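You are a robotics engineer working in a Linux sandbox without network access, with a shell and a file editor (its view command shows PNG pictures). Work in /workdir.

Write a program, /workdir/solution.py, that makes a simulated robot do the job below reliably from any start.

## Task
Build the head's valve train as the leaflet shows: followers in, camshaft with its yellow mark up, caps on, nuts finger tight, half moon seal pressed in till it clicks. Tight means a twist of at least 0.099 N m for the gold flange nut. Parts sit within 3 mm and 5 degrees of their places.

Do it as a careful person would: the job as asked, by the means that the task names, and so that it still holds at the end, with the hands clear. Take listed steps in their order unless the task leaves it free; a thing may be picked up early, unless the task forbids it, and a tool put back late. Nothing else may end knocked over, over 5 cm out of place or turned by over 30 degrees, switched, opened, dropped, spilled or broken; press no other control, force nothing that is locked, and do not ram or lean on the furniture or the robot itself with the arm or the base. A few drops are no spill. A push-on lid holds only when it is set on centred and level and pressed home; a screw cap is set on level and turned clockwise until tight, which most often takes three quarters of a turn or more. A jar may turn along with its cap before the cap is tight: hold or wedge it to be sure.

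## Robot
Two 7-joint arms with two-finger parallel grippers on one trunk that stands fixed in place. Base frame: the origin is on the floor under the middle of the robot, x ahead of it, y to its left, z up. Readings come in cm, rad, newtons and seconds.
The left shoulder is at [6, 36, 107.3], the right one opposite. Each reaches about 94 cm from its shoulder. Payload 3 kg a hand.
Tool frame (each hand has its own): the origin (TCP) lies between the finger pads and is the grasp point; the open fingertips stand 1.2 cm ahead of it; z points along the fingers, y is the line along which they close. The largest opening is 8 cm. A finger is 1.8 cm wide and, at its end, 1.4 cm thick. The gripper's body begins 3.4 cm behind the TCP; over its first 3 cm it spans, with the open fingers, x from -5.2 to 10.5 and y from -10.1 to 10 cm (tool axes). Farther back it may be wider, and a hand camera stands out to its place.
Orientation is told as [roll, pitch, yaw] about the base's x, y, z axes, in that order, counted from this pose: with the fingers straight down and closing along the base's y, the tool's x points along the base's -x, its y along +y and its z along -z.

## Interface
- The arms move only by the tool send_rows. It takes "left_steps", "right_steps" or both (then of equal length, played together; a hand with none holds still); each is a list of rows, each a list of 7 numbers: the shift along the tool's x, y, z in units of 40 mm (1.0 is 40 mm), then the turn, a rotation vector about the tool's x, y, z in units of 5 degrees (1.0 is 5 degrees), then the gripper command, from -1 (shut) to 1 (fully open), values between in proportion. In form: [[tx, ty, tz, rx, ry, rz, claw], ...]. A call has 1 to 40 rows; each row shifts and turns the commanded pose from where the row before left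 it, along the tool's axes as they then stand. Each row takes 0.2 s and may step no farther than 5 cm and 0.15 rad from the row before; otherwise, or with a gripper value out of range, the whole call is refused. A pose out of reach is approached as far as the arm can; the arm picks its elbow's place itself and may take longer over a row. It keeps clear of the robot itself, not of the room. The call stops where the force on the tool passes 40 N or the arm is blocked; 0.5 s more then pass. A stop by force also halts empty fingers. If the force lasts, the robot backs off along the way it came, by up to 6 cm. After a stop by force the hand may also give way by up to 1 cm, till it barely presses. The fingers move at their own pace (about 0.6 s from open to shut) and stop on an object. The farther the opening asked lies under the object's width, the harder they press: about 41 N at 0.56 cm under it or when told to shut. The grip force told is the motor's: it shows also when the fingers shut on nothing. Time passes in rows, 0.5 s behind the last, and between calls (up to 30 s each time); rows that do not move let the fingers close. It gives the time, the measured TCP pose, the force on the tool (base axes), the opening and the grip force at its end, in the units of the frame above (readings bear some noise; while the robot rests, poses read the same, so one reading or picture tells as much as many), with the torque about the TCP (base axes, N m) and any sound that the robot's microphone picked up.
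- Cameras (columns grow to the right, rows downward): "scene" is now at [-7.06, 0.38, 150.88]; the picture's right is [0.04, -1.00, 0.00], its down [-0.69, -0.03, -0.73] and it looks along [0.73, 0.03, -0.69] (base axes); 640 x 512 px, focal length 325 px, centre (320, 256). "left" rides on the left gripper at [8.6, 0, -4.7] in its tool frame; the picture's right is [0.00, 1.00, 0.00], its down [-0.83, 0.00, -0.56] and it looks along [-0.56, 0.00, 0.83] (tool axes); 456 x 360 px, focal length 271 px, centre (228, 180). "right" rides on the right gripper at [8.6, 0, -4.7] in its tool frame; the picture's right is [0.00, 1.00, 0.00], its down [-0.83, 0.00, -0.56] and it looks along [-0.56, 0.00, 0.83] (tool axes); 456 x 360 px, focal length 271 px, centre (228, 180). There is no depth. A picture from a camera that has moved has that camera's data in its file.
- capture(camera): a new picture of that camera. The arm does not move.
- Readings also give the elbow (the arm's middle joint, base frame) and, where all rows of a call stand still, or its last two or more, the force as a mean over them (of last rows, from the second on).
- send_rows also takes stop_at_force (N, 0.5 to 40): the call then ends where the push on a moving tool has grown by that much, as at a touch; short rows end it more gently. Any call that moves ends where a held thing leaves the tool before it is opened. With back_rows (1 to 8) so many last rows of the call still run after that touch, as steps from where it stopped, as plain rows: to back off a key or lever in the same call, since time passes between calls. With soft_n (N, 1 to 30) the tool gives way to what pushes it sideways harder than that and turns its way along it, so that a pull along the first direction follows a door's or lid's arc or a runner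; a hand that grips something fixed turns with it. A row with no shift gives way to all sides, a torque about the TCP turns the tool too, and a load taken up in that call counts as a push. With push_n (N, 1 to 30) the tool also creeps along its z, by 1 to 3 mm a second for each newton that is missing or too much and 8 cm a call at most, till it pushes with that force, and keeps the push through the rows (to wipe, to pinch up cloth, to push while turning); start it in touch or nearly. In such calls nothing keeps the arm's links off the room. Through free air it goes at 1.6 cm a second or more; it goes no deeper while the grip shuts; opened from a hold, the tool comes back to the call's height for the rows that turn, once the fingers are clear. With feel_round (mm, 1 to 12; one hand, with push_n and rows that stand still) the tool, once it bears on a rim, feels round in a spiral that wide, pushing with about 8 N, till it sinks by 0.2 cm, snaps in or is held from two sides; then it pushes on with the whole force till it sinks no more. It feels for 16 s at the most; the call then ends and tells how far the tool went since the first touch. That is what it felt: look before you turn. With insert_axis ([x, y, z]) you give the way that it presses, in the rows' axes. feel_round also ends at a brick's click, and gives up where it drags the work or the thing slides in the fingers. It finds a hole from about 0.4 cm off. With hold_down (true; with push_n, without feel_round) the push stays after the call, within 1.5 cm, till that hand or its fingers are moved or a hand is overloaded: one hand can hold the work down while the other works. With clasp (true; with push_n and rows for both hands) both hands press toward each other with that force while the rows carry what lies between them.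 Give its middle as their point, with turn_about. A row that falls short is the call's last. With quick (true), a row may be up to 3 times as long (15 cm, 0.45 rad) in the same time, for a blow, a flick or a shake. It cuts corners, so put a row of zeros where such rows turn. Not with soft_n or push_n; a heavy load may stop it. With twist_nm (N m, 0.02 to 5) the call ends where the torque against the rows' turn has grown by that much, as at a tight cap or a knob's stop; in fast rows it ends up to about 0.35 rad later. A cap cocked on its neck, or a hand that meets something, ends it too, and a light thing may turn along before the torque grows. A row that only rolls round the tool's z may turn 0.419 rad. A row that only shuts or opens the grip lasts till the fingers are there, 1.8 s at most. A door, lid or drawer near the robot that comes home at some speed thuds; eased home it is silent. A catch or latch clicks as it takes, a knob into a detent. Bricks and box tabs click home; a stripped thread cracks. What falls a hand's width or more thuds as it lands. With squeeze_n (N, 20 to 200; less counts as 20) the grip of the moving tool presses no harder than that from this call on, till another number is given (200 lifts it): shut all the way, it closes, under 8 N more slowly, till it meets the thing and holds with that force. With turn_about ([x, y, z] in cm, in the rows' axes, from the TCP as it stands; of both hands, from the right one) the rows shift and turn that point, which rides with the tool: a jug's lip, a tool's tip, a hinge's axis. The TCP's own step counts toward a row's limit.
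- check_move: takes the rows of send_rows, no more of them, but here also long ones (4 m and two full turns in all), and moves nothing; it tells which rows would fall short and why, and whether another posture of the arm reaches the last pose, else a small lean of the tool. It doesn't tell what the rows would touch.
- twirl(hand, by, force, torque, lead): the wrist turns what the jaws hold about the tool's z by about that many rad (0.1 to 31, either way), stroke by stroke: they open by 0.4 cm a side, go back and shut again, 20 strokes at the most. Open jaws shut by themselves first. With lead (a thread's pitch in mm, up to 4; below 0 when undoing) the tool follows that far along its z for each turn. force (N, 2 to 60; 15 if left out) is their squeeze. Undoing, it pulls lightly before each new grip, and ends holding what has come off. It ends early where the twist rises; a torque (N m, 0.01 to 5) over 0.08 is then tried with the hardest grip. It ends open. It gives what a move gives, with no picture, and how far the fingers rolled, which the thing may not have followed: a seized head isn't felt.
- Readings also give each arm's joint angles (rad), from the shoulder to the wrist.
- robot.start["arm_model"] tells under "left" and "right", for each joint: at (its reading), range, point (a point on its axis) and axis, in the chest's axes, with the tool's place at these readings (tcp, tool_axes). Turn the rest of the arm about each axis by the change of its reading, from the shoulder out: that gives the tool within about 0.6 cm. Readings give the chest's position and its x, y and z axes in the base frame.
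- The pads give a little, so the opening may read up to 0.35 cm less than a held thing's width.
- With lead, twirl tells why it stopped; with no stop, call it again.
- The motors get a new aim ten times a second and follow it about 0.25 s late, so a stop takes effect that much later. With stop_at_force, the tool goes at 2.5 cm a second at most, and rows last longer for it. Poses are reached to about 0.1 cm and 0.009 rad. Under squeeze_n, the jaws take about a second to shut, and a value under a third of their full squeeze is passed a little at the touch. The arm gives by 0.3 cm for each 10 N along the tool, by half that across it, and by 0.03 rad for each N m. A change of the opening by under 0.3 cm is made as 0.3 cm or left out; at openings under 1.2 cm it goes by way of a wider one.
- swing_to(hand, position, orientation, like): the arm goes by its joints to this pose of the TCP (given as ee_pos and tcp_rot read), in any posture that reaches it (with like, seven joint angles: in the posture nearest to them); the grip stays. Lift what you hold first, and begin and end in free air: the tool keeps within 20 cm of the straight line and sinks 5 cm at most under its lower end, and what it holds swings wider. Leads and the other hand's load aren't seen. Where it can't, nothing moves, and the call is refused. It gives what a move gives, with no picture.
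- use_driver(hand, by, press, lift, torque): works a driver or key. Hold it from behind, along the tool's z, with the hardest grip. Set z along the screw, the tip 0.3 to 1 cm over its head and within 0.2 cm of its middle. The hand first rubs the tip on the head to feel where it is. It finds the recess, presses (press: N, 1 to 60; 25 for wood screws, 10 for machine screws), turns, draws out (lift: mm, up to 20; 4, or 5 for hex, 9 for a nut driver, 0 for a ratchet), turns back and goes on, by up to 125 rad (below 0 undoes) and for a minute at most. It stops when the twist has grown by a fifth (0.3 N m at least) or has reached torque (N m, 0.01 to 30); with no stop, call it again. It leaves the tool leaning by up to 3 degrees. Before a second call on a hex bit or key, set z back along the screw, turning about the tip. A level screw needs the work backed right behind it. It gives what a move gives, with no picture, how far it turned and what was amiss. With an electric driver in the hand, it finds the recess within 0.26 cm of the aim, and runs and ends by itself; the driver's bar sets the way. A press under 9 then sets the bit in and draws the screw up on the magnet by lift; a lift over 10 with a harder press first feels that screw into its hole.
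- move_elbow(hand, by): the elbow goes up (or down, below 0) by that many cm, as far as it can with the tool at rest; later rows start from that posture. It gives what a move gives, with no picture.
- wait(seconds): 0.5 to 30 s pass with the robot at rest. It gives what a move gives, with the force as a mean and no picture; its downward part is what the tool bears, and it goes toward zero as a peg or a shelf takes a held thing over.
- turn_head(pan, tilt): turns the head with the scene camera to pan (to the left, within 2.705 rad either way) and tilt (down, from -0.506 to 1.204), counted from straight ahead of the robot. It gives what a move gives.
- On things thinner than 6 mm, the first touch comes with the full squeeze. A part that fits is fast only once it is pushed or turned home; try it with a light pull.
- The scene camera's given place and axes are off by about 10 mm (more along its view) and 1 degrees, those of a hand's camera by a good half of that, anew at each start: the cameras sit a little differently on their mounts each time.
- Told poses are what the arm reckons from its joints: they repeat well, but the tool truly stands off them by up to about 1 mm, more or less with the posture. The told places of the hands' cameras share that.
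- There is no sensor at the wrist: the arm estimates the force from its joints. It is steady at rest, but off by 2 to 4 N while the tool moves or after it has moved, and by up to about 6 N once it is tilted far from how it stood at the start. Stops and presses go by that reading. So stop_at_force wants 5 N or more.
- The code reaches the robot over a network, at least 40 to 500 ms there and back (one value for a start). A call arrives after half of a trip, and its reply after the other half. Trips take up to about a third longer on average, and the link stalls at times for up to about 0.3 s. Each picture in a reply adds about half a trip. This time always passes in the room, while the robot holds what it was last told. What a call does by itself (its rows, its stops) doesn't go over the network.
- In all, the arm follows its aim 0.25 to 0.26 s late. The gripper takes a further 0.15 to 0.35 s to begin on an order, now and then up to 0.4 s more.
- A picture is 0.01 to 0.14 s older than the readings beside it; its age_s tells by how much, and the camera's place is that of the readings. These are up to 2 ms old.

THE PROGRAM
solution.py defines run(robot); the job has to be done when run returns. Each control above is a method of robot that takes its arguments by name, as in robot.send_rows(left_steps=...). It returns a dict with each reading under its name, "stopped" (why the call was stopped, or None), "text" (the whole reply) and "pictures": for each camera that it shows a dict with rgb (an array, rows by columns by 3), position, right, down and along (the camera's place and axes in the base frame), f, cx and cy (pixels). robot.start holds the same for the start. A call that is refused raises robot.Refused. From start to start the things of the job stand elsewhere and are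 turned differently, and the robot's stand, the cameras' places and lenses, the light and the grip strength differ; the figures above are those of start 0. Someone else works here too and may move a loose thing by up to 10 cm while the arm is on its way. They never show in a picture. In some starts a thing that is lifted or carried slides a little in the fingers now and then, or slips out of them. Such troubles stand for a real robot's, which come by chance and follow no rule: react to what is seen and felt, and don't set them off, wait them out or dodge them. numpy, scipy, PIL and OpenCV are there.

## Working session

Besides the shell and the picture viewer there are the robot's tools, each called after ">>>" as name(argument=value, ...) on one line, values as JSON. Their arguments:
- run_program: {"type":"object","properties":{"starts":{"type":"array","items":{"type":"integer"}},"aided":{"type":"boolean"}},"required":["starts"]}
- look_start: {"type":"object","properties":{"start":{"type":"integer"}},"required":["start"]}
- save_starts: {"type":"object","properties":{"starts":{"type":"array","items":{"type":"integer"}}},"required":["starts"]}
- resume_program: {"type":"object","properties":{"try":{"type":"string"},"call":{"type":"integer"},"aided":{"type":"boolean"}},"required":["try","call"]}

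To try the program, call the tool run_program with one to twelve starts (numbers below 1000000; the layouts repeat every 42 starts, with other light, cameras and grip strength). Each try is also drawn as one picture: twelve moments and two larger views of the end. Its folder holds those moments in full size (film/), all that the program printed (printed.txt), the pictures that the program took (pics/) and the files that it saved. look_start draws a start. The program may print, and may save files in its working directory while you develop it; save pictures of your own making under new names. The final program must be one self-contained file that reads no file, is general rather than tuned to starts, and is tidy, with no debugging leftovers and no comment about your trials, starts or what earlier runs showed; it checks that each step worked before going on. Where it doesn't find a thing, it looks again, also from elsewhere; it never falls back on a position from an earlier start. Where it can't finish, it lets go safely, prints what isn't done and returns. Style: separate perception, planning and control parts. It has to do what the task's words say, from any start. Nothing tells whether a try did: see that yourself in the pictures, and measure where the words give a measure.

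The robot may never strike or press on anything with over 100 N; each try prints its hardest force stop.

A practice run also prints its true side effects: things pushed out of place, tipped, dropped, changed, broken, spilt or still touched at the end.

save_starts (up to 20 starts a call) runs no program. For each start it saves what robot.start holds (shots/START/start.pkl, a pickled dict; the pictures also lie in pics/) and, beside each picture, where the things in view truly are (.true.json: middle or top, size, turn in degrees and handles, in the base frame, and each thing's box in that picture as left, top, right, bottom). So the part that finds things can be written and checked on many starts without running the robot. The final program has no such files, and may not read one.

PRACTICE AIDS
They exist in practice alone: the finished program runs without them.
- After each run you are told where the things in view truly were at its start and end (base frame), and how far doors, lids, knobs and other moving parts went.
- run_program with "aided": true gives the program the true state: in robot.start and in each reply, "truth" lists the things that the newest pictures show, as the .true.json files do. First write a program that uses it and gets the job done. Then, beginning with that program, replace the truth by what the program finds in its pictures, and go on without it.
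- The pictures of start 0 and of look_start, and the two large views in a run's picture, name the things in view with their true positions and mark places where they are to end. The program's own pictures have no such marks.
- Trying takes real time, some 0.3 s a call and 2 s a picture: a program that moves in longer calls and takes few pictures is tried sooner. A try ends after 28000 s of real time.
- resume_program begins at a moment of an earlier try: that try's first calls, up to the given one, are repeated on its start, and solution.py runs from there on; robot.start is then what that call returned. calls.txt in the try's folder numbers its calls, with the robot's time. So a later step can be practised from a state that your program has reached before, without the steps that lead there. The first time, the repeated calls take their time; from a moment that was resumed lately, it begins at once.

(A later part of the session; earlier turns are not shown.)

```bash
cd /workdir; cat dev/src/g_job.py
```

```text
# ============================================================================
# The job
# ============================================================================

@dataclass
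class Fit:
    """How a kind of part goes in, by its heights over its seat.

    It meets the head at the first, is surely inside below the second, and rests at the last.
    It is let go at the third, or lower if the hand has room. It is carried with a clearance.
    """

    seats: list
    meets: float
    inside: float
    let_go: float
    rests: float
    squeeze: float = 60
    clearance: float = 1.5


FITS = {
    FOLLOWER: Fit([shift(0, y, -4.35) for y in BORES], 1.75, 1.35, 1.15, 0),
    CAMSHAFT: Fit([shift()], 1.5, 0.25, 0, 0, clearance=4),
    CAP: Fit([shift(0, y, 0) for y in BEARINGS], 3.1, 2.5, 1.1, 0),
    NUT: Fit([shift(x, y, 2) for y in BEARINGS for x in (-STUD_X, STUD_X)], 1.1, 0.92, 0.7, 0.7),
    SEAL: Fit([shift(0, NOTCH_Y, 0)], 0.9, 0.72, 0.6, 0.15, squeeze=25),
}
LIKENESS = {FOLLOWER: 0.36, CAMSHAFT: 0.16, CAP: 0.45, NUT: 0.28, SEAL: 0.18}
NO_LOAD = np.zeros((0, 3))


class Bench:
    """What is known of the bench, and the looking that keeps this up to date."""

    LOOK_FIRST = {FOLLOWER: (-7, 23), CAMSHAFT: (-15, -1), NUT: (-14, -26), CAP: (-4, -26), SEAL: (5, -26)}
    LOOK_NEXT = [(-16, 20), (3, 26), (-16, 9), (-16, -12), (-8, -38), (4, -38)]

    def __init__(self, robot):
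        readings = dict(robot.start)
        self.arms = [Arm(robot, side, readings) for side in ("left", "right")]
        self.parts = []
        self.rest = None
        self.surveys = []
        self.mistaken = []
        self.taken = []

    def relief(self, without=None):
        return Relief([part for part in self.parts if part is not without], self.rest)

    def loose(self, kind):
        return [part for part in self.parts if part.kind is kind and not part.fitted]

    def missing(self, kind):
        return len(FITS[kind].seats) - sum(part.kind is kind for part in self.parts)

    def spots(self, kind):
        """Where a part may be set down: on bare bench, on the camshaft's empty rest, or where parts have stood."""
        spots = [[*part.centre[:2], part.foot, 3.5] for part in self.taken if (part.kind is FOLLOWER) == (kind is FOLLOWER)]
        if self.rest is not None and not self.loose(CAMSHAFT):
            spots += [[*apply(self.rest, [x, y, REST_PLATE]), 4.5 + x / 2] for x in (0, -1.9) for y in (0, -3, 3)]
        return np.vstack([*spots, bare_spots(self.surveys[-6:], self.relief())])

    def park(self, arm):
        if not arm.parked:
            with suppress(Trouble):
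                arm.follow(route(arm, self.relief(), arm.parking, NO_LOAD))
            if arm.contorted or np.linalg.norm((arm.pose - arm.parking)[:3, 3]) > 3:
                arm.swing_home()
            arm.parked = True

    def bring(self, arm, goal, hold=None):
        """Moves an arm clear of everything to a pose, with the other one out of the way."""
        for each in self.arms:
            if each is not arm or (arm.contorted and not hold):
                self.park(each)
        arm.parked = False
        if hold:
            load = apply(hold.pose, hold.part.shape.points[::3])
            way = route(arm, self.relief(hold.part), goal, load, FITS[hold.part.kind].clearance)
        else:
            way = route(arm, self.relief(), goal, NO_LOAD)
        try:
            arm.follow(way)
        except Lost:
            raise
        except Trouble:
            arm.shunned.append(goal)
            raise

    def find_head(self):
        """Looks down on the bench here and there till the head shows, and makes it the frame."""
        for arm in self.arms:
            arm.rise(max(0, 113 - arm.aim[2, 3]))
            arm.swing_home()
            arm.parked = True
        for x, y in [(74, -4), (74, -17), (66, -34), (74, 9), (72, 24), (62, 40), (58, -14), (58, 8), (66, -52)]:
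            arm = self.arms[y < 0]
            pose = plan_blind_look(arm, np.array([x, y, 82.0]))
            if pose is None:
                continue
            over = within_reach(arm, shift(z=112 - pose[2, 3]) @ pose)
            arm.follow(glide(arm, arm.aim, over) + glide(arm, over, pose))
            head = find_head(arm.look())
            if head is not None:
                arm.parked = False
                for each in self.arms:
                    each.rebase(head)
                return
            arm.follow(glide(arm, arm.aim, over) + glide(arm, over, arm.parking))
        raise Stuck("the head is nowhere to be seen")

    def calibrate(self, arm):
        """Looks at the head from several sides and touches its wall, to learn where it and the camera are."""
        calibration = Calibration()
        for turn, pitch in [(135, 45), (100, 5), (55, 35), (5, 5), (-45, 35), (-95, 15), (-135, 35), (-20, 25),
                            (75, 15), (120, 25), (140, 5)]:
            pose = plan_head_look(arm, self.relief(), turn, pitch)
            if pose is not None:
                with suppress(Trouble):
                    self.bring(arm, pose)
                    calibration.add(arm.look())
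            if len(calibration.sightings) >= 6:
                break
        if len(calibration.sightings) < 4 or calibration.misfit > 0.2:
            raise Trouble(f"the {arm.side} camera does not make out the head")
        _, pose = plan_press([arm], self.relief(), [(-5.85, y, 0) for y in (-13, -4.75, 4.75, 13)], range(0, 360, 30))
        arm.close(20)
        self.bring(arm, calibration.head @ shift(z=2.5) @ pose)
        height = arm.press(calibration.head @ pose, (0.9, -0.9), 6)
        if abs(height) < 0.6:
            calibration.fix_height(calibration.head[2, 3] + height)
        arm.rebase(calibration.head)
        arm.mount = calibration.mount
        arm.opening = 8.0

    def overlook(self, point, distance, arms=None, unlike=None):
        """A picture from above a point, from another side if the first cannot be reached."""
        for _ in range(3):
            arm, pose = plan_look(arms or self.arms, self.relief(), point, distance, unlike)
            arm.opening = 8.0
            with suppress(Trouble):
                self.bring(arm, pose)
                return arm.look()
        raise Trouble("no camera gets over that place")

    def survey(self, kind, x, y):
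        """Looks down on a patch of the bench and notes the loose parts of a kind on it anew."""
        centre = np.array([x, y, BENCH_Z + (1.1 if kind is CAMSHAFT else 0.6)])
        view = self.overlook(centre, 27)
        self.surveys.append(view)
        self.parts = [part for part in self.parts if part not in self.loose(kind)
                      or np.linalg.norm((part.centre - centre)[:2]) > 17 or not view.shows(part.centre, 20)]
        for model in [Part(kind, np.eye(4), cradled) for cradled in ((True, False) if kind is SEAL else (False,))]:
            if self.missing(kind):
                self.scan(model, view, centre)
        if self.rest is None and self.loose(CAMSHAFT):
            self.rest = self.loose(CAMSHAFT)[0].pose

    def scan(self, model, view, centre):
        """Notes the parts in the model's posture that a picture shows, the clearest first."""
        kind = model.kind
        found = spot_parts(model, view, centre, 18, 3 if kind is CAMSHAFT else 6 + 2 * self.missing(kind))
        found = [align(part, [view], sighted_freedoms(part, view, 0.3, 0.7)) for part in found]
        for part in found:
            part.clarity = likeness(part, [view])
        for part in sorted(found, key=lambda part: -part.clarity):
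            mistakes = sum(other.kind is kind and np.linalg.norm(part.centre - other.centre) < 1 for other in self.mistaken)
            if self.missing(kind) and part.clarity > LIKENESS[kind] and mistakes < 2 and self.has_room(part, view):
                self.parts.append(part)

    def has_room(self, part, view):
        """Whether a part can be there, or would lie in or behind something else."""
        relief = Relief(self.parts, None if part.kind is CAMSHAFT else self.rest)
        inner = apply(part.pose, part.shape.centre + 0.7 * (part.shape.points[::5] - part.shape.centre))
        return relief.hides(inner, view.eye).mean() < 0.15

    def search(self, kind, near=None):
        """Surveys the bench, from a likely place outward, till every part of a kind is accounted for."""
        near = self.LOOK_FIRST[kind] if near is None else tuple(near[:2])
        places = {near, *self.LOOK_FIRST.values(), *self.LOOK_NEXT}
        for x, y in sorted(places, key=lambda place: np.hypot(*np.subtract(place, near))):
            if self.missing(kind):
                with suppress(Trouble):
                    self.survey(kind, x, y)

    def measure(self, part, leg):
        """Finds a part's exact pose in two close pictures: one from above, one on the way down to it."""
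        kind, arm = part.kind, leg.arm
        guesses = [part]
        if kind is CAMSHAFT:
            views = [self.overlook(apply(part.pose, [0, y, 0]), 19) for y in (3, -12)]
        else:
            close = within_reach(arm, shift(z=3.5) @ leg.take)
            views = [self.overlook(part.centre, 15, [arm], (close @ arm.mount)[:3, 3])]
            arm.opening = min(8.0, leg.grip.width + OPEN_TO_TAKE + 1.5)
            self.bring(arm, close)
            views.append(arm.look())
            guesses += spot_parts(part, views[0], np.r_[part.centre[:2], part.foot], 2, 1)
        guesses = [align(guess, views, sighted_freedoms(guess, views[0], 0.35, 1.1)) for guess in guesses]
        seen = max(guesses, key=lambda guess: likeness(guess, views))
        if kind is not CAMSHAFT:
            tilted = align(seen, views, tilt_freedoms(14))
            seen = tilted if likeness(tilted, views) > 1.25 * likeness(seen, views) else seen
        if min(likeness(seen, [view]) for view in views) < LIKENESS[kind]:
            self.mistaken.append(part)
            raise Lost(f"the {kind.name} is not where it was")
        part.pose = seen.pose
        if kind is CAMSHAFT:
            part.pose = part.pose @ spin(y=mark_angle(part.pose, views[1]) or 0)


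class Hold:
    """A part in an arm's fingers, with its pose in the tool's frame."""

    def __init__(self, arm, part, pose):
        self.arm, self.part, self.pose = arm, part, pose
        self.looked = self.seen(self.pose, arm.look(), 1)[0]

    def seen(self, guess, view, doubt):
        part = align(self.part.at(view.tool @ guess), [view], doubt * held_freedoms(view.tool))
        return inverse(view.tool) @ part.pose, agreement(part, view)

    def check(self):
        """Looks whether the part has slid in the fingers since it was taken, and allows for that."""
        if self.arm.gap < 0.5:
            raise Lost(f"the {self.part.kind.name} is not in the fingers")
        view = self.arm.look()
        looked, _ = max((self.seen(self.looked, view, doubt) for doubt in (1, 2.5)), key=lambda fit: fit[1])
        slide = looked @ inverse(self.looked)
        centre = apply(self.pose, self.part.shape.centre)
        moves = np.linalg.norm(apply(slide, centre) - centre)
        turns = np.degrees(Rotation.from_matrix(slide[:3, :3]).magnitude())
        if moves > 0.15 or turns > {CAMSHAFT: 1, NUT: 10}.get(self.part.kind, 4):
            self.pose, self.looked = slide @ self.pose, looked


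class Job:
    """The steps of the leaflet, each made of moves that are checked as they go."""

    TRIES = 12

    def __init__(self, robot):
        self.bench = Bench(robot)
        self.arms = self.bench.arms
        self.part = None
        self.done = []

    def prepare(self):
        bench = self.bench
        bench.find_head()
        for arm in sorted(self.arms, key=lambda arm: arm.parked):
            bench.calibrate(arm)
        for kind in (FOLLOWER, CAMSHAFT, CAP, NUT):
            bench.search(kind)

    def plan(self, parts, goal):
        """The part that gets to the goal most easily, and its next leg."""
        bench = self.bench
        options = [(part, plan_direct(self.arms, bench.relief(part), part, goal)) for part in parts]
        if not any(leg and (leg.cost < 4 or part.kind is CAMSHAFT) for part, leg in options):
            spots = bench.spots(parts[0].kind)
            options += [(part, plan_relay(self.arms, bench.relief(part), part, goal, spots)) for part in parts]
        options = [(part, leg) for part, leg in options if leg]
        if not options:
            raise Trouble(f"no way to bring a {parts[0].kind.name} to its place")
        return min(options, key=lambda option: option[1].cost + (0 if option[1].last else 1))

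    def grasp(self, part, leg):
        """Closes the fingers on a part; returns its pose in the tool's frame."""
        arm, width = leg.arm, leg.grip.width
        arm.opening = min(8.0, width + OPEN_TO_TAKE)
        self.bench.bring(arm, shift(z=3.5) @ leg.take)
        arm.go(shift(z=2.6 if part.kind is CAMSHAFT else 1.4) @ leg.take)
        if arm.touch(leg.take, 9, 0.4) and arm.pose[2, 3] > leg.take[2, 3] + 0.2:
            arm.shunned.append(leg.take)
            arm.rise(3)
            raise Lost(f"something is in the way at the {part.kind.name}")
        arm.close(FITS[part.kind].squeeze)
        if not -0.4 < arm.gap - width < 0.12:
            self.let_go(arm)
            raise Lost(f"the fingers did not get the {part.kind.name} properly")
        off = (inverse(leg.take) @ arm.pose)[:3, 3]
        return shift(-off[0], 0, -off[2]) @ inverse(leg.grip.pose)

    def let_go(self, arm):
        arm.open_to(arm.gap + OPEN_TO_LEAVE + 0.1)
        arm.rise(4.5)

    def carry(self, hold, place, above):
        """Brings a held part over a place; returns the tool's pose for leaving it there."""
        arm = hold.arm
        if hold.part.kind is CAMSHAFT:
            self.bench.bring(arm, within_reach(arm, shift(z=above + 6) @ place @ inverse(hold.pose)), hold)
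            hold.check()
            arm.go(within_reach(arm, shift(z=above + 5.5) @ place @ inverse(hold.pose)))
            arm.touch(shift(z=above + 0.5) @ place @ inverse(hold.pose), 12, 0.5)
        else:
            self.bench.bring(arm, shift(z=above) @ place @ inverse(hold.pose), hold)
        hold.check()
        leave = place @ inverse(hold.pose)
        arm.go(shift(z=above - 0.4) @ leave)
        return leave

    def set_down(self, hold, place):
        """Lowers a held part onto whatever is under this place, and lets go."""
        arm = hold.arm
        leave = self.carry(hold, place, 2.2)
        if not arm.touch(shift(z=-0.9) @ leave, 6):
            raise Trouble(f"nothing bears the {hold.part.kind.name} there")
        if hold.part.kind is FOLLOWER and arm.pose[2, 3] > leave[2, 3] + 0.2:
            arm.feel_in(3)
        hold.part.pose = arm.pose @ hold.pose
        self.let_go(arm)

    def insert(self, hold, place):
        """Lowers a held part into its seat, feeling for the way in if it meets a rim, and lets go."""
        arm, part = hold.arm, hold.part
        fit, relief = FITS[part.kind], self.bench.relief(part)
        for width_mm in (3, 4, 5):
            leave = self.carry(hold, place, fit.meets - fit.let_go + 1.0)
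            lower = np.array([shift(z=-depth) @ leave for depth in np.arange(0, fit.let_go - fit.rests + 0.26, 0.05)])
            roomy = np.isfinite(strain(arm, relief, lower, arm.gap + OPEN_TO_LEAVE, REACH + 0.4))
            arm.touch(lower[max(0, np.cumprod(roomy).sum() - 1)], 12 if part.kind is CAMSHAFT else 6)
            seated, inside = leave[2, 3] - fit.let_go, fit.inside
            if arm.pose[2, 3] - seated > inside:
                rim = min(arm.pose[2, 3] - seated, fit.meets + 0.3)
                inside = max(inside, rim - (fit.meets - fit.inside) - 0.1)
                if arm.feel_in(width_mm) and part.kind is NUT:
                    inside = max(inside, fit.meets)
            if arm.pose[2, 3] - seated < inside:
                part.pose = shift(z=fit.rests - fit.let_go) @ place
                self.let_go(arm)
                return
        raise Trouble(f"the {part.kind.name} does not go in")

    def put_back(self, hold):
        """Frees the hand of a part that cannot be left where it was meant to go."""
        for _ in range(2):
            try:
                return self.set_down(hold, hold.part.pose)
            except Lost:
                raise
            except Trouble as trouble:
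                print(trouble)
        hold.arm.touch(shift(z=BENCH_Z - hold.arm.aim[2, 3]) @ hold.arm.aim, 6, 0.5)
        self.let_go(hold.arm)
        raise Lost(f"the {hold.part.kind.name} was set down on the way")

    def move(self, part, leg):
        """Takes a part along one leg; if it cannot be left at the end, it is put back."""
        held = self.grasp(part, leg)
        if part.kind in (FOLLOWER, CAP, NUT) and part.upright and part.foot < BENCH_Z + 2:
            self.bench.taken.append(part.at(part.pose))
        part.cradled = False
        hold = Hold(leg.arm, part, held)
        try:
            leg.arm.go(shift(z=1.6) @ leg.arm.aim, 0.6)
            (self.insert if leg.last else self.set_down)(hold, leg.leave @ inverse(leg.grip.pose))
        except Lost:
            raise
        except Trouble:
            leg.arm.shunned.append(leg.leave)
            self.put_back(hold)
            raise

    def feel_seat(self, part):
        """Presses lightly on a part that was let go, and feels whether it has gone down into its seat."""
        top = apply(part.pose, [0, 0, part.shape.height])
        arm, flush = plan_press(self.arms, self.bench.relief(part), [top], range(0, 360, 30))
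        above = FITS[part.kind].inside + 0.5
        arm.close(20)
        self.bench.bring(arm, shift(z=above + 0.5) @ flush)
        height = arm.press(flush, (above, -0.7), 7)
        if height < -0.4:
            raise Lost(f"the {part.kind.name} is not in its seat")
        if height > 0.25:
            part.pose = shift(z=height) @ part.pose
            raise Trouble(f"the {part.kind.name} has not gone down into its seat")

    def true_up(self, camshaft):
        """Rolls the camshaft in its bearings till its mark is up."""
        for _ in range(6):
            view = self.bench.overlook(np.array([0, SPROCKET_Y + 3, 0]), 17)
            seen = align(camshaft.at(np.eye(4)), [view], loose_freedoms(0.3, 0.3, 0.5))
            roll = mark_angle(seen.pose, view)
            if agreement(seen, view) < 0.6 * LIKENESS[CAMSHAFT] or np.linalg.norm(seen.pose[:3, 3]) > 0.35:
                raise Trouble("the camshaft does not lie in its bearings")
            if roll is not None and abs(roll) < 2.5:
                return
            turned = camshaft.at(spin(y=np.clip(25 if roll is None else roll, -25, 25)))
            leg = plan_direct(self.arms, self.bench.relief(camshaft), turned, np.eye(4))
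            if leg is None:
                break
            self.grasp(turned, leg)
            leg.arm.go(leg.leave)
            self.let_go(leg.arm)
        raise Trouble("the camshaft's mark is not up")

    def run_down(self, nut):
        """Turns a nut clockwise till the fingers slip over its corners."""
        stud, lowest = nut.pose[:3, 3], 2.4
        strokes = plan_strokes(self.arms, self.bench.relief(nut), stud, lowest)
        arm, pitch, last = strokes.arm, strokes.pitch, strokes.first - strokes.sweep
        step = 7.5 if pitch else 20

        def turning(start, end, tips):
            count = int(np.ceil(abs(end - start) / step - 1e-6))
            return [nut_tool(stud, tips, yaw, pitch) for yaw in np.linspace(start, end, count + 1)[1:]]

        yaw = strokes.first - (strokes.first - yaw_of(nut.pose)) % 60
        turned, tips, slips = 0.0, 3.0, 0
        arm.opening = 2.3
        self.bench.bring(arm, nut_tool(stud, tips + 2, yaw, pitch))
        arm.go(nut_tool(stud, tips + 1, yaw, pitch))
        if arm.touch(nut_tool(stud, tips, yaw, pitch), 9):
            arm.rise(3)
            raise Trouble("the fingers do not get round the nut")
        arm.close(FITS[NUT].squeeze)
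        flats, back = arm.gap, []
        if not 1.1 < flats < 1.34:
            self.let_go(arm)
            raise (Lost if flats < 1.0 else Trouble)("the fingers did not get the nut by its flats")
        while slips < 2:
            if turned > 9 * 360:
                raise Trouble("the nut turns and turns without getting tight")
            pressed = tips - (0.12 if turned < 540 else 0.03)
            halfway = max(last, yaw - 30)
            arm.play(back + [nut_tool(stud, pressed, yaw, pitch)] + turning(yaw, halfway, pressed))
            gaps = [arm.gap]
            arm.play(turning(halfway, last, pressed) + [nut_tool(stud, pressed, last, pitch)])
            gaps.append(arm.gap)
            if min(gaps) < 1.0 or arm.off_aim():
                raise Trouble("the fingers lost the nut")
            slips = slips + 1 if max(gaps) > flats + 0.06 else 0
            turned += 0 if slips else yaw - last
            tips, yaw = max(lowest, 3.0 - 0.125 * turned / 360), strokes.first
            back = [2.2] + turning(last, yaw, pressed) + [nut_tool(stud, tips, yaw, pitch)] * 2 + [0.0]
        arm.open_to(2.3)
        arm.rise(3)
        if turned < 3.5 * 360:
            raise Trouble("the nut jams before it is down")

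    def press_home(self, seal):
        """Presses the seal with the shut fingertips, harder each time, till it clicks."""
        for force, step in ((30, 0.1), (40, 0.2), (40, 0.35), (40, 0.5), (40, 0.5)):
            arm, flush = plan_press(self.arms, self.bench.relief(), [(0, NOTCH_Y + 0.7, 0)], (0, 180))
            arm.close(20)
            self.bench.bring(arm, shift(z=2.5) @ flush)
            if arm.press(flush, (1.5, -4.5), force, step) < -0.7:
                raise Lost("the seal is not in its notch")
            if any(each.heard_click for each in self.arms):
                arm.rise(4)
                return
        raise Stuck("the seal does not click")

    def candidates(self, kind, seat):
        """The loose parts that may go into a seat next: one that is already at it, or else any."""
        if not self.bench.loose(kind):
            self.bench.mistaken.clear()
            self.bench.search(kind)
        parts = self.bench.loose(kind)
        if not parts:
            raise Stuck(f"no {kind.name} is to be seen")
        return [part for part in parts if np.linalg.norm(part.pose[:2, 3] - seat[:2, 3]) < 2] or parts

    def fetch(self, kind, seat):
        """Takes the handiest part of a kind one leg nearer to a seat; tells whether it is there now."""
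        bench, goal = self.bench, shift(z=FITS[kind].let_go) @ seat
        self.part, leg = self.plan(self.candidates(kind, seat), goal)
        bench.measure(self.part, leg)
        _, leg = self.plan([self.part], goal)
        self.move(self.part, leg)
        return leg.last

    def fit(self, kind, seat):
        """Gets some part of a kind into a seat for good, whatever happens to it on the way."""
        bench = self.bench
        settle = {CAMSHAFT: self.true_up, NUT: self.run_down, SEAL: self.press_home}.get(kind, self.feel_seat)
        placed = False
        for arm in self.arms:
            arm.heard_click = False
        for _ in range(self.TRIES):
            try:
                placed = placed or self.fetch(kind, seat)
                if placed:
                    settle(self.part)
                    self.part.fitted = True
                    return
            except Lost as trouble:
                print(trouble)
                placed = False
                bench.parts.remove(self.part)
                bench.search(kind, min(self.arms, key=lambda arm: arm.parked).pose[:2, 3])
            except Trouble as trouble:
                print(trouble)
                placed = placed and kind in (NUT, SEAL)
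        raise Stuck(f"gave up on a {kind.name}")

    def build(self):
        self.prepare()
        for kind, fit in FITS.items():
            for seat in fit.seats:
                self.fit(kind, seat)
                self.done.append(kind)

    def withdraw(self):
        for arm in self.arms:
            with suppress(Trouble):
                self.bench.park(arm)


def run(robot):
    job = Job(robot)
    try:
        job.build()
    except (Stuck, Trouble) as trouble:
        print("stopped:", trouble)
    job.withdraw()
    for kind, fit in FITS.items():
        if job.done.count(kind) < len(fit.seats):
            print(f"not done: {len(fit.seats) - job.done.count(kind)} x {kind.name}")
```

```bash
cd /workdir; cat dev/debug.py dev/lib.py dev/plan_test.py dev/resume.py dev/ed.py dev/show.py; ls runs; du -sh runs/* | tail -12
```

```text
# ---- DEV WRAPPER (not part of the final file) ----
import pickle as _pk, time as _tm, traceback as _tb
np.set_printoptions(precision=2, suppress=True, linewidth=200)
_LOG = []
_STATE = {"job": None, "ctx": []}
def _now():
    j = _STATE["job"]
    return j.arms[0].readings.get("time", 0) if j else 0
def _say(*a):
    _print(f"[{_now():7.1f}]", "  " * len(_STATE["ctx"]), *a, flush=True, file=_FILE)
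_print, _FILE = print, open("log.txt", "w")
def print(*a):
    _say("PRINT", *a); _print(f"[{_now():.0f}]", *[str(x)[:700] for x in a])
def _p(T):
    e = Rotation.from_matrix(T[:3, :3]).as_euler("ZYX", degrees=True)
    return f"({T[0,3]:.2f} {T[1,3]:.2f} {T[2,3]:.2f} | {e[0]:.1f} {e[1]:.1f} {e[2]:.1f})"
def _t(T):
    return _p(T @ FINGERS_DOWN)
def _fmt(a):
    if isinstance(a, Part): return f"{a.kind.name}{_p(a.pose)}"
    if isinstance(a, Kind): return a.name
    if isinstance(a, Arm): return a.side
    if isinstance(a, Leg): return f"Leg[{a.arm.side} take{_t(a.take)} leave{_t(a.leave)} last={a.last} w={a.grip.width} cost={a.cost:.2f}]"
    if isinstance(a, Hold): return "hold" + _p(a.pose)
    if isinstance(a, str): return a[:20].replace("\n", " ")
    if isinstance(a, View): return f"view{getattr(a,'number','?')}"
    if isinstance(a, np.ndarray) and a.shape == (4, 4): return _p(a)
    if isinstance(a, (list, tuple)): return "[" + ", ".join(_fmt(x) for x in a) + "]"
    if isinstance(a, (float, np.floating)): return f"{a:.3f}"
    return str(a)[:120]
def _trace(cls, name, args=True, result=True):
    f = getattr(cls, name)
    def g(self, *a, **k):
        _say(">", name, " ".join(_fmt(x) for x in a) if args and name not in ("plan", "grasp", "seen") else "") if name not in ("plan", "seen") else None
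        _STATE["ctx"].append(name); c = _tm.process_time()
        try:
            r = f(self, *a, **k)
        finally:
            _STATE["ctx"].pop()
        if result and r is not None: _say("<", name, _fmt(r), f"cpu {_tm.process_time()-c:.1f}")
        return r
    setattr(cls, name, g)
_TRUE = {"cam follower": "follower", "new camshaft": "camshaft", "cam cap": "cap", "gold flange nut": "nut", "half moon seal": "seal"}
def _look(self):
    reply = self.robot.capture(camera=self.side)
    pic = reply["pictures"][self.side]
    v = View(pic, self.pose, self.mount, self.gap); v.number = len(_LOG); v.truth = reply.get("truth")
    j = _STATE["job"]
    _LOG.append(dict(rgb=pic["rgb"], f=pic["f"], cx=pic["cx"], cy=pic["cy"], tool=self.pose, mount=self.mount, origin=self.origin,
                     side=self.side, truth=reply.get("truth"), ctx=list(_STATE["ctx"]), time=_now(), gap=self.gap,
                     parts=[(p.kind.name, p.pose.copy(), p.fitted) for p in j.bench.parts], rest=j.bench.rest))
    near = ""
    if v.truth:
        tcp = (self.origin @ self.pose)[:3, 3]
        ts = [t for t in v.truth if t["name"] in _TRUE]
        if ts:
            t = min(ts, key=lambda t: np.linalg.norm(t["centre"] - tcp))
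            if np.linalg.norm(t["centre"] - tcp) < 12:
                near = f"true {_TRUE[t['name']]} head {apply(inverse(self.origin), t['centre'])} tool {apply(inverse(self.origin @ self.pose), t['centre'])} yaw {t.get('yaw')} tilt {t.get('tilt')}"
    _say(f"look {v.number} {self.side} {_t(self.pose)}", near, "q", np.round(self.readings[self.side + "_joint angles"], 1) if not near else "")
    return v
Arm.look = _look
_play = Arm.play
def _play2(self, steps, **o):
    _STATE["calls"] = _STATE.get("calls", 0) + (len(steps) + 39) // 40
    try:
        r = _play(self, steps, **o)
    finally:
        R = self.readings; s = self.side
        snd = [l for l in R.get("text", "").split("\n") if any(w in l.lower() for w in ("sound", "hear", "click", "snap", "thud", "crack", "microphone"))]
        q = R[s + "_joint angles"]; odd = bool(self.contorted)
        if odd != _STATE.get("odd" + s, False): _STATE["odd" + s] = odd; _say("POSTURE", s, "odd" if odd else "fine", q, _t(self.pose))
        if not R["stopped"] and "push_n" not in o and self.off_aim(): _say("OFF AIM", _t(self.aim), _t(self.pose), R[s + "_joint angles"], R[s + "_ft_force"])
        if o or R["stopped"] or snd or VERBOSE or _STATE["ctx"][-1:] == ["run_down"]:
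            _say(f"#{_STATE['calls'] + len(_LOG)}", s, len(steps), {k: v for k, v in o.items() if k != "insert_axis"}, _t(self.pose), "gap", self.gap, "F", R[s + "_ft_force"], *(["T", R[s + "_ft_torque"]] if _STATE["ctx"][-1:] == ["run_down"] else []), "|", (R["stopped"] or "").replace("the force on the tool changed by as much as was asked", "TOUCH").replace("stopped in ", "")[:150], snd or "")
    return r
Arm.play = _play2
VERBOSE = False
_swing = Arm.swing_home
def _swing2(self):
    q = self.readings[self.side + "_joint angles"]; _STATE["calls"] = _STATE.get("calls", 0) + 1
    _swing(self); _say("SWING", self.side, q, "->", self.readings[self.side + "_joint angles"], self.readings["stopped"])
Arm.swing_home = _swing2
for _c, _ns in [(Bench, "find_head calibrate survey search measure"), (Hold, "seen"), (Arm, "press"), (Job, "plan grasp set_down insert feel_seat true_up run_down press_home fit")]:
    for _n in _ns.split():
        if hasattr(_c, _n): _trace(_c, _n)
_likeness = likeness
def likeness(part, views):
    r = _likeness(part, views)
    if r > 0.7 * LIKENESS[part.kind] or _STATE["ctx"][-1:] != ["survey"]:
        _say("likeness", _fmt(part), _fmt(views), f"{r:.2f}")
    return r
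_mark = mark_angle
def mark_angle(pose, view):
    r = _mark(pose, view)
    if _STATE["ctx"][-1:] == ["true_up"]: _say("mark", _p(pose), r)
    return r
_solve = Calibration.solve
def _solve2(self):
    _solve(self); _say("calib", len(self.sightings), [len(s[1]) for s in self.sightings], "head", _p(self.head), "mount", _p(inverse(CAMERA_MOUNT) @ self.mount), f"misfit {self.misfit:.3f}")
Calibration.solve = _solve2
_SNAPS = []
_fit = Job.fit
def _pack(p): return (p.kind.name, p.pose.copy(), p.cradled, p.fitted)
def _fit2(self, kind, seat):
    b = self.bench; call = _STATE.get("calls", 0) + len(_LOG)
    _SNAPS.append(dict(call=call, kind=kind.name, done=[k.name for k in self.done], parts=[_pack(p) for p in b.parts], taken=[_pack(p) for p in b.taken], rest=b.rest,
                       surveys=[getattr(v, "number", None) for v in b.surveys], arms=[dict(origin=a.origin, mount=a.mount, aim=a.aim, opening=a.opening, parked=a.parked) for a in self.arms]))
    _say("SNAP", len(_SNAPS) - 1, "call", call)
    return _fit(self, kind, seat)
Job.fit = _fit2
_init = Job.__init__
def _init2(self, robot):
    _init(self, robot); _STATE["job"] = self
Job.__init__ = _init2
_run = run
def run(robot):
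    try:
        _run(robot)
    except Exception:
        print(_tb.format_exc())
    finally:
        j = _STATE["job"]
        _pk.dump(dict(snaps=_SNAPS, views=_LOG, origins=[a.origin for a in j.arms], mounts=[a.mount for a in j.arms],
                      parts=[(p.kind.name, p.pose, p.fitted) for p in j.bench.parts], rest=j.bench.rest), open("log.pkl", "wb"))
        _say("END cpu", _tm.process_time())
import sys,glob,pickle,json,os
_src=''.join(open(f).read() for f in sorted(glob.glob('/workdir/dev/src/*.py')))
exec(compile(_src,'/workdir/dev/all.py','exec'))
open('/workdir/dev/all.py','w').write(_src)
np.set_printoptions(precision=3,suppress=True,linewidth=170)
def save(n,im): cv2.imwrite(f"/workdir/view/{n}.png",np.clip(np.ascontiguousarray(im[...,::-1]),0,255).astype(np.uint8) if im.ndim==3 else im)
def camview(p):
    T=np.eye(4); T[:3,:3]=Rotation.from_matrix(np.stack([p['right'],p['down'],p['along']],1)).as_matrix(); T[:3,3]=p['position']
    return View(p,T,np.eye(4),99)
def overlay(shape,pose,view,size=340,g=.7,text='',draw=True,pad=1.25):
    rows=shape.seen_from(apply(inverse(pose),view.eye)); uv=view.project(apply(pose,rows[:,0]))
    c=(uv.min(0)+uv.max(0))/2; h=min(240,(uv.max(0)-uv.min(0)).max()/2*pad+4); k=size/2/h
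    M=np.array([[k,0,size/2-k*c[0]],[0,k,size/2-k*c[1]]])
    im=cv2.warpAffine(view.rgb,M,(size,size),flags=cv2.INTER_CUBIC); im=(255*(np.clip(im,0,255)/255)**g).astype(np.uint8)
    if draw:
        for u in uv*k+M[:,2]: cv2.circle(im,(int(round(u[0])),int(round(u[1]))),1 if size>250 else 0,(255,0,0),-1)
    cv2.putText(im,text,(3,14),0,.45,(0,255,0),1); return im
def grid(ims,cols,n='a'):
    ims=list(ims)
    while len(ims)%cols: ims.append(0*ims[0])
    save(n,np.vstack([np.hstack(ims[i:i+cols]) for i in range(0,len(ims),cols)]))
def load(run):
    import glob as _g
    d=sorted(_g.glob(f'/workdir/runs/{run:03d}_*'))[0] if isinstance(run,int) else '/workdir/runs/'+run
    L=pickle.load(open(d+'/log.pkl','rb')); L['dir']=d
    class _V:
        def __init__(s): s.c={}
        def __len__(s): return len(L['views'])
        def __getitem__(s,i):
            if i not in s.c:
                r=L['views'][i]; v=View(r,r['tool'],r['mount'],r['gap']); v.rec=r; v.number=i; s.c[i]=v
            return s.c[i]
    L['V']=_V()
    return L
KINDS={k.name:k for k in (FOLLOWER,CAMSHAFT,CAP,NUT,SEAL)}
def tri(*obs):
    A=np.zeros((3,3)); b=np.zeros(3); rays=[]
    for v,u,w in obs:
        d=(v.tool@v.mount)[:3,:3]@np.r_[(np.array([u,w])-v.middle)/v.focal,1]; d/=np.linalg.norm(d); P=np.eye(3)-np.outer(d,d); A+=P; b+=P@v.eye; rays.append((P,v.eye))
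    x=np.linalg.solve(A,b); return x.round(2),[round(float(np.linalg.norm(P@(x-e))),2) for P,e in rays]
def restore(run,snap):
    L=load(run); S=L['snaps'][snap]; s=int(run.split('start')[1])%42
    class R: start=pickle.load(open(f'/workdir/shots/{s}/start.pkl','rb'))
    job=Job(R()); b=job.bench; un=lambda l:[Part(KINDS[n],p,cradled=c,fitted=f) for n,p,c,f in l]
    b.parts,b.taken,b.rest=un(S['parts']),un(S['taken']),S['rest']; b.surveys=[L['V'][i] for i in S['surveys'] if i is not None]
    for a,d in zip(job.arms,S['arms']): a.__dict__.update(d)
    return job,L
def _t(T):
    e=Rotation.from_matrix((T@FINGERS_DOWN)[:3,:3]).as_euler("ZYX",degrees=True); return f"({T[0,3]:.1f} {T[1,3]:.1f} {T[2,3]:.1f}|{e[0]:.0f} {e[1]:.0f} {e[2]:.0f})"
def spotmap(V,relief):
    s=bare_spots(V,relief); im=np.zeros((361,361,3))
    for v in V:
        c,p,sh=v.plan(np.array([0,0,BENCH_Z]),45,4); im[sh]=c[sh]
    im=255*(im/255)**.7
    k=np.round((s[:,:2]+45)*4).astype(int); im[k[:,1],k[:,0]]=im[k[:,1],k[:,0]]*.5+[0,120,0]; return im
exec(open('/workdir/dev/lib.py').read())
import time
class FakeRobot:
    start=None
def layout(s):
    T={}
    for f in glob.glob(f'/workdir/shots/{s}/pics/*.true.json'):
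        for t in json.load(open(f))['things']: T[(t['name'],tuple(t['centre']))]=t
    return list(T.values())
HEADS={**{s:(79.54,-11) for s in (6,11,14,28,40,41)},7:(79.54,9),20:(79.54,-21),16:(64.54,-36)}
def setup(s):
    r=FakeRobot(); r.start=pickle.load(open(f'/workdir/shots/{s}/start.pkl','rb'))
    job=Job(r); b=job.bench
    o=shift(*HEADS.get(s,(79.54,-1)),84.05)
    for a in job.arms: a.rebase(o)
    things=layout(s); N={"cam follower":FOLLOWER,"new camshaft":CAMSHAFT,"cam cap":CAP,"gold flange nut":NUT}
    for t in things:
        if t['name'] in N:
            k=N[t['name']]; b.parts.append(Part(k,inverse(o)@shift(*t['centre'])@spin(z=t['yaw']+90)@shift(*-k.shape.centre)))
    b.rest=b.loose(CAMSHAFT)[0].pose if b.loose(CAMSHAFT) else None
    caps=sorted(b.loose(CAP),key=lambda p:p.pose[0,3])
    if len(caps)==3:
        d=caps[2].pose[:3,3]-caps[0].pose[:3,3]; d/=np.linalg.norm(d); c=caps[1].pose[:3,3]+11.1*d
        job.seal=Part(SEAL,shift(c[0],c[1],-9.47)@spin(z=np.degrees(np.arctan2(d[1],d[0]))+90),cradled=True)
    # fake bare spots
    sc=4; m=np.zeros((361,361),np.uint8); px=lambda p:np.round((np.array(p)[...,:2]+45)*sc).astype(np.int32)
    cv2.rectangle(m,tuple(px([-23,-45]).tolist()),tuple(px([12,33]).tolist()),1,-1)
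    for kinds,pad in (((FOLLOWER,),3.6),((CAP,NUT),3.0)):
        pts=np.array([p.centre for p in b.parts if p.kind in kinds]+([job.seal.centre] if CAP in kinds and len(caps)==3 else []))
        if len(pts)>2:
            (cx,cy),(w,h),a=cv2.minAreaRect(pts[:,:2].astype(np.float32)); cv2.fillConvexPoly(m,px(cv2.boxPoints(((cx,cy),(w+2*pad,h+2*pad),a))),0)
    if b.rest is not None: cv2.fillConvexPoly(m,px(apply(b.rest,[[-3.6,-17,0],[3.6,-17,0],[3.6,14,0],[-3.6,14,0]])),0)
    cv2.rectangle(m,tuple(px([-9,-17]).tolist()),tuple(px([9,17]).tolist()),0,-1)
    room=cv2.distanceTransform(m,cv2.DIST_L2,5)/sc; yy,xx=np.nonzero(room>1.5)
    job.spots=np.c_[xx/sc-45,yy/sc-45,0*xx+BENCH_Z,room[yy,xx]]
    return job,o
def _t(T):
    e=Rotation.from_matrix((T@FINGERS_DOWN)[:3,:3]).as_euler("ZYX",degrees=True); return f"({T[0,3]:.1f} {T[1,3]:.1f}|{e[0]:.0f} {e[1]:.0f} {e[2]:.0f})"
def simulate(s,verbose):
    global bare_spots
    job,o=setup(s); b=job.bench; bare_spots=lambda v,r:job.spots
    out=[]
    for kind,fit in FITS.items():
        if kind is SEAL: b.parts.append(job.seal)
        line=''
        for seat in fit.seats:
            goal=shift(z=fit.let_go)@seat
            for n in range(5):
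                try: part,leg=job.plan(b.loose(kind),goal)
                except (Trouble,ValueError) as t: line+=' XX'; 
                else:
                    if verbose: print(kind.name,leg.arm.side,_t(leg.take),_t(leg.leave),leg.last,round(leg.cost,2),stretch(leg.arm,np.array([leg.take,leg.leave])).round(1),leg.grip.width)
                    line+=f" {leg.arm.side[0]}{leg.cost:.1f}"+(f"d{apply(leg.grip.pose,[[.9,0,1.2],[-.9,0,1.2]])[:,2].min():.1f}" if kind is FOLLOWER and apply(leg.grip.pose,[[.9,0,1.2],[-.9,0,1.2]])[:,2].min()>1.05 else "")+("" if leg.grip.square else "~"+_t(leg.take)+_t(leg.leave))+('' if leg.last else '>')
                    if kind in (FOLLOWER,CAP,NUT): b.taken.append(part.at(part.pose))
                    part.cradled=False; part.pose=leg.leave@inverse(leg.grip.pose)
                    if not leg.last: continue
                    part.pose=shift(z=-fit.let_go)@part.pose; part.fitted=True
                    if kind is NUT:
                        try: st=plan_strokes(job.arms,b.relief(part),part.pose[:3,3],2.4); line+=f"[{st.arm.side[0]}{st.pitch}/{st.sweep}]"
                        except Trouble: line+='[XX]'
                    if kind is SEAL:
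                        try: a,p=plan_press(job.arms,b.relief(),[part.pose[:3,3]+[0,.7,0]],(0,180)); line+=f"[{a.side[0]}{_t(p)}]"
                        except Trouble: line+='[XX]'
                break
        out.append(kind.name[:3]+line)
    print(s,' | '.join(out),flush=True)
if __name__=='__main__':
    for s in [int(a) for a in sys.argv[1:] if a!='v']: simulate(s,'v' in sys.argv)
"""python dev/resume.py RUN SNAP [count] [extra.py..] -> builds solution.py that goes on from that snapshot; prints the call number"""
exec(open('/workdir/dev/lib.py').read())
import base64,subprocess
L=load(sys.argv[1]); S=L['snaps'][int(sys.argv[2])]; count=int(sys.argv[3]) if len(sys.argv)>3 else 99
_b=restore(sys.argv[1],int(sys.argv[2]))[0].bench; S['spots']=bare_spots(_b.surveys[-6:],_b.relief()).astype(np.float32)[::3]
open('/workdir/dev/x_resume.py','w').write(f'''
import base64 as _b64
_S = _pk.loads(_b64.b64decode({base64.b64encode(pickle.dumps(json.loads(json.dumps(S,default=lambda a:a.tolist())))).decode()!r}))
_K = {{k.name: k for k in FITS}}
bare_spots = lambda views, relief: np.array(_S["spots"])
def _build(self):
    b = self.bench; un = lambda l: [Part(_K[n], np.array(p), cradled=c, fitted=f) for n, p, c, f in l]
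    b.parts, b.taken, b.rest = un(_S["parts"]), un(_S["taken"]), np.array(_S["rest"])
    self.done = [_K[n] for n in _S["done"]]
    for a, d in zip(self.arms, _S["arms"]):
        a.origin, a.mount, a.aim, a.opening, a.parked = np.array(d["origin"]), np.array(d["mount"]), np.array(d["aim"]), d["opening"], d["parked"]
    if "_first" in globals(): _first(self)
    for kind, seat in [(k, s) for k, f in FITS.items() for s in f.seats][len(self.done):][:{count}]:
        self.fit(kind, seat); self.done.append(kind)
Job.build = _build
''')
subprocess.run(['/workdir/dev/build.sh','dev/x_resume.py']+sys.argv[4:]); print('resume at call',S['call'],S['kind'])
import re
def sub(f,a,b):
    import glob
    p=glob.glob('/workdir/dev/src/'+f+'*')[0]; s=open(p).read(); assert s.count(a)==1,(f,s.count(a),a); open(p,'w').write(s.replace(a,b))
def redef(f,name,new,indent=0):
    """replace def/class `name` (at given indent) by new text"""
    import glob
    p=glob.glob('/workdir/dev/src/'+f+'*')[0]; L=open(p).read().split('\n'); pad=' '*indent
    idx=[i for i,l in enumerate(L) if re.match(pad+r'(def|class) '+name+r'\b',l)]; assert len(idx)==1,(name,idx)
    i=idx[0]; j=i+1
    while j<len(L) and (not L[j].strip() or L[j].startswith(pad+' ')): j+=1
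    while not L[j-1].strip(): j-=1
    while L[i-1].startswith(pad+'@'): i-=1
    if new: L[i:j]=new.strip('\n').split('\n')
    else:
        while j<len(L) and not L[j].strip(): j+=1
        del L[i:j]
    open(p,'w').write('\n'.join(L))
exec(open('/workdir/dev/lib.py').read())
ims=[]; L=None
for a in sys.argv[1:]:
    if '_' in a: L=load(a)
    else:
        v=L['V'][int(a)]; im=(255*(v.rgb/255)**.7).astype(np.uint8); cv2.putText(im,a,(3,14),0,.5,(0,255,0),1); ims.append(im)
grid(ims,min(3,len(ims)))
002_start1
005_start0
006_start0
007_start0
008_start0
009_start0
010_start0
011_start0
012_start0
013_start0
014_start0
015_start0
016_start0
017_start0
018_start0
019_start0
020_start0
021_start0
022_start0
022_start16
022_start20
022_start7
023_start0
023_start14
023_start16
023_start20
023_start3
023_start7
024_start0
025_start0
025_start14
025_start16
025_start5
026_start0
026_start14
026_start16
026_start5
027_start0
027_start14
027_start3
028_start1
028_start14
028_start16
028_start20
028_start21
028_start26
028_start3
028_start5
028_start6
028_start7
029_start1
029_start14
029_start16
029_start20
029_start26
029_start28
029_start3
029_start5
029_start6
1.8M	runs/028_start5
36M	runs/028_start6
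1.7M	runs/028_start7
1.7M	runs/029_start1
1.8M	runs/029_start14
19M	runs/029_start16
1.7M	runs/029_start20
1.8M	runs/029_start26
1.7M	runs/029_start28
1.7M	runs/029_start3
1.8M	runs/029_start5
1.7M	runs/029_start6
```

```bash
cd /workdir; ls -la runs/029_start16 runs/029_start3; grep -n "PRINT" runs/029_start16/log.txt | head -8 | cut -c1-420; echo; n=$(grep -n "forearm" runs/029_start16/log.txt | head -1 | cut -d: -f1); sed -n "$((n-22)),$((n+14))p" runs/029_start16/log.txt | cut -c1-260
```

```text
runs/029_start16:
total 18708
drwxr-xr-x  2 agent agent     4096 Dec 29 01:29 .
drwxr-xr-x 61 agent agent     4096 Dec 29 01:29 ..
-rw-r--r--  1 agent agent     2371 Jan  1  1970 calls.txt
-rw-r--r--  1 agent agent  1636283 Jan  1  1970 film.png
-rw-r--r--  1 agent agent 17386084 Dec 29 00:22 log.pkl
-rw-r--r--  1 agent agent    21001 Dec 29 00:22 log.txt
-rw-r--r--  1 agent agent     2042 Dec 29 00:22 printed.txt
-rw-r--r--  1 agent agent    86621 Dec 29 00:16 solution.py

runs/029_start3:
total 1696
drwxr-xr-x  2 agent agent    4096 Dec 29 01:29 .
drwxr-xr-x 61 agent agent    4096 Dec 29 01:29 ..
-rw-r--r--  1 agent agent   15401 Jan  1  1970 calls.txt
-rw-r--r--  1 agent agent 1512564 Jan  1  1970 film.png
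-rw-r--r--  1 agent agent  100461 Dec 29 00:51 log.txt
-rw-r--r--  1 agent agent     732 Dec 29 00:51 printed.txt
-rw-r--r--  1 agent agent   86621 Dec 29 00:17 solution.py
116:[  226.9]    PRINT the right arm was stopped on its way: stopped in row 37 (right hand): the force on the tool passed its limit at 40 N (the readings are from after the stop); the commanded pose is now the measured one
121:[  244.3]    PRINT the right arm was stopped on its way: stopped in row 37 (right hand): the arm was blocked; the commanded pose is now the measured one
126:[  261.9]    PRINT the right arm was stopped on its way: stopped in row 37 (right hand): the arm was blocked; the commanded pose is now the measured one
131:[  279.1]    PRINT the right arm was stopped on its way: stopped in row 37 (right hand): the arm was blocked (forearm on something outside); the commanded pose is now the measured one
136:[  296.3]    PRINT the right arm was stopped on its way: stopped in row 37 (right hand): the force on the tool passed its limit at 40 N (the readings are from after the stop); the commanded pose is now the measured one
141:[  314.8]    PRINT the right arm was stopped on its way: stopped in row 37 (right hand): the arm was blocked (forearm on something outside); the commanded pose is now the measured one
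146:[  332.0]    PRINT the right arm was stopped on its way: stopped in row 37 (right hand): the arm was blocked; the commanded pose is now the measured one
151:[  349.9]    PRINT the right arm was stopped on its way: stopped in row 37 (right hand): the arm was blocked; the commanded pose is now the measured one

[  210.5]        #80 right 27 {'stop_at_force': 7} (-0.01 -12.31 -0.55 | 89.9 -0.1 -0.1) gap 0.0 F [-0.2, 0.5, 0.7] | row 23 (right hand): TOUCH; the commanded pose now lies on the row's line, as far along as the tool got 
[  211.7]      < press 0.049 cpu 0.0
[  211.7]  SNAP 1 call 81
[  211.7]  > fit follower (0.00 -6.90 -4.35 | 0.0 0.0 0.0)
[  211.7]    < plan [follower(5.08 27.95 -11.09 | 7.1 0.0 0.0), Leg[right take(5.08 27.95 -8.87 | 97.1 5.0 0.0) leave(0.00 -6.90 -0.98 | 90.0 5.0 0.0) last=True w=3.0 cost=0.62]] cpu 0.8
[  211.7]    > measure follower(5.08 27.95 -11.09 | 7.1 0.0 0.0) Leg[right take(5.08 27.95 -8.87 | 97.1 5.0 0.0) leave(0.00 -6.90 -0.98 | 90.0 5.0 0.0) last=True w=3.0 cost=0.62]
[  218.8]      look 23 right (8.77 25.80 1.62 | -29.7 20.1 -0.0)  q [ 0.5  1.  -0.3  1.1  0.5  1.4  0.6]
[  226.9]      #84 right 40 {} (5.04 27.98 -1.02 | 97.4 5.0 0.4) gap 5.75 F [0.2, -0.5, 0.3] | row 37 (right hand): the force on the tool passed its limit at 40 N (the readings are from after the stop); the commanded pose is now the measured one 
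[  226.9]    PRINT the right arm was stopped on its way: stopped in row 37 (right hand): the force on the tool passed its limit at 40 N (the readings are from after the stop); the commanded pose is now the measured one
[  226.9]    < plan [follower(5.08 27.95 -11.09 | 7.1 0.0 0.0), Leg[right take(5.08 27.95 -8.87 | 97.1 5.0 0.0) leave(0.00 -6.90 -0.98 | 90.0 5.0 0.0) last=True w=3.0 cost=0.62]] cpu 1.0
[  226.9]    > measure follower(5.08 27.95 -11.09 | 7.1 0.0 0.0) Leg[right take(5.08 27.95 -8.87 | 97.1 5.0 0.0) leave(0.00 -6.90 -0.98 | 90.0 5.0 0.0) last=True w=3.0 cost=0.62]
[  236.2]      look 24 right (8.95 25.79 1.78 | -30.0 20.0 -0.1)  q [ 0.4  1.  -0.2  1.1  0.5  1.4  0.6]
[  244.3]      #87 right 40 {} (5.28 28.04 -0.98 | 97.1 5.0 -0.1) gap 5.75 F [-0.8, 0.9, 0.2] | row 37 (right hand): the arm was blocked; the commanded pose is now the measured one 
[  244.3]    PRINT the right arm was stopped on its way: stopped in row 37 (right hand): the arm was blocked; the commanded pose is now the measured one
[  244.3]    < plan [follower(5.08 27.95 -11.09 | 7.1 0.0 0.0), Leg[right take(5.08 27.95 -8.87 | 97.1 5.0 0.0) leave(0.00 -6.90 -0.98 | 90.0 5.0 0.0) last=True w=3.0 cost=0.62]] cpu 1.2
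[  244.3]    > measure follower(5.08 27.95 -11.09 | 7.1 0.0 0.0) Leg[right take(5.08 27.95 -8.87 | 97.1 5.0 0.0) leave(0.00 -6.90 -0.98 | 90.0 5.0 0.0) last=True w=3.0 cost=0.62]
[  253.8]      look 25 right (8.92 25.74 1.65 | -29.9 20.0 0.0)  q [ 0.4  1.  -0.2  1.1  0.4  1.4  0.6]
[  261.9]      #90 right 40 {} (5.24 28.01 -1.17 | 96.9 4.9 -0.4) gap 5.83 F [0.0, 0.0, -0.2] | row 37 (right hand): the arm was blocked; the commanded pose is now the measured one 
[  261.9]    PRINT the right arm was stopped on its way: stopped in row 37 (right hand): the arm was blocked; the commanded pose is now the measured one
[  261.9]    < plan [follower(5.08 27.95 -11.09 | 7.1 0.0 0.0), Leg[right take(5.08 27.95 -8.87 | 97.1 5.0 0.0) leave(0.00 -6.90 -0.98 | 90.0 5.0 0.0) last=True w=3.0 cost=0.62]] cpu 0.8
[  261.9]    > measure follower(5.08 27.95 -11.09 | 7.1 0.0 0.0) Leg[right take(5.08 27.95 -8.87 | 97.1 5.0 0.0) leave(0.00 -6.90 -0.98 | 90.0 5.0 0.0) last=True w=3.0 cost=0.62]
[  271.0]      look 26 right (8.84 25.86 1.66 | -29.8 20.0 0.1)  q [ 0.4  1.  -0.2  1.1  0.4  1.4  0.6]
[  279.1]      #93 right 40 {} (5.30 27.99 -1.17 | 97.0 5.1 -0.4) gap 5.78 F [0.5, -0.2, -0.4] | row 37 (right hand): the arm was blocked (forearm on something outside); the commanded pose is now the measured one 
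[  279.1]    PRINT the right arm was stopped on its way: stopped in row 37 (right hand): the arm was blocked (forearm on something outside); the commanded pose is now the measured one
[  279.1]    < plan [follower(5.08 27.95 -11.09 | 7.1 0.0 0.0), Leg[right take(5.08 27.95 -8.87 | 97.1 5.0 0.0) leave(0.00 -6.90 -0.98 | 90.0 5.0 0.0) last=True w=3.0 cost=0.62]] cpu 0.9
[  279.1]    > measure follower(5.08 27.95 -11.09 | 7.1 0.0 0.0) Leg[right take(5.08 27.95 -8.87 | 97.1 5.0 0.0) leave(0.00 -6.90 -0.98 | 90.0 5.0 0.0) last=True w=3.0 cost=0.62]
[  288.2]      look 27 right (8.92 25.78 1.69 | -30.0 20.1 -0.2)  q [ 0.4  1.  -0.2  1.1  0.4  1.4  0.6]
[  296.3]      #96 right 40 {} (5.07 28.02 -1.27 | 97.1 4.9 0.0) gap 5.78 F [0.7, 0.4, 0.1] | row 37 (right hand): the force on the tool passed its limit at 40 N (the readings are from after the stop); the commanded pose is now the measured one 
[  296.3]    PRINT the right arm was stopped on its way: stopped in row 37 (right hand): the force on the tool passed its limit at 40 N (the readings are from after the stop); the commanded pose is now the measured one
[  296.3]    < plan [follower(5.08 27.95 -11.09 | 7.1 0.0 0.0), Leg[right take(5.08 27.95 -8.87 | 97.1 5.0 0.0) leave(0.00 -6.90 -0.98 | 90.0 5.0 0.0) last=True w=3.0 cost=0.62]] cpu 1.2
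[  296.3]    > measure follower(5.08 27.95 -11.09 | 7.1 0.0 0.0) Leg[right take(5.08 27.95 -8.87 | 97.1 5.0 0.0) leave(0.00 -6.90 -0.98 | 90.0 5.0 0.0) last=True w=3.0 cost=0.62]
[  305.8]      look 28 right (8.95 25.79 1.64 | -30.0 19.9 -0.1)  q [ 0.4  1.  -0.2  1.1  0.4  1.4  0.7]
[  314.8]      #99 right 40 {} (4.88 27.07 -0.81 | 96.9 4.7 -0.5) gap 5.75 F [0.6, 0.7, 0.1] | row 37 (right hand): the arm was blocked (forearm on something outside); the commanded pose is now the measured one 
[  314.8]    PRINT the right arm was stopped on its way: stopped in row 37 (right hand): the arm was blocked (forearm on something outside); the commanded pose is now the measured one
[  314.8]    < plan [follower(5.08 27.95 -11.09 | 7.1 0.0 0.0), Leg[right take(5.08 27.95 -8.87 | 97.1 5.0 0.0) leave(0.00 -6.90 -0.98 | 90.0 5.0 0.0) last=True w=3.0 cost=0.62]] cpu 1.0
[  314.8]    > measure follower(5.08 27.95 -11.09 | 7.1 0.0 0.0) Leg[right take(5.08 27.95 -8.87 | 97.1 5.0 0.0) leave(0.00 -6.90 -0.98 | 90.0 5.0 0.0) last=True w=3.0 cost=0.62]
[  323.8]      look 29 right (8.99 25.66 1.80 | -29.9 20.1 -0.0)  q [ 0.4  1.  -0.2  1.1  0.4  1.4  0.6]
```

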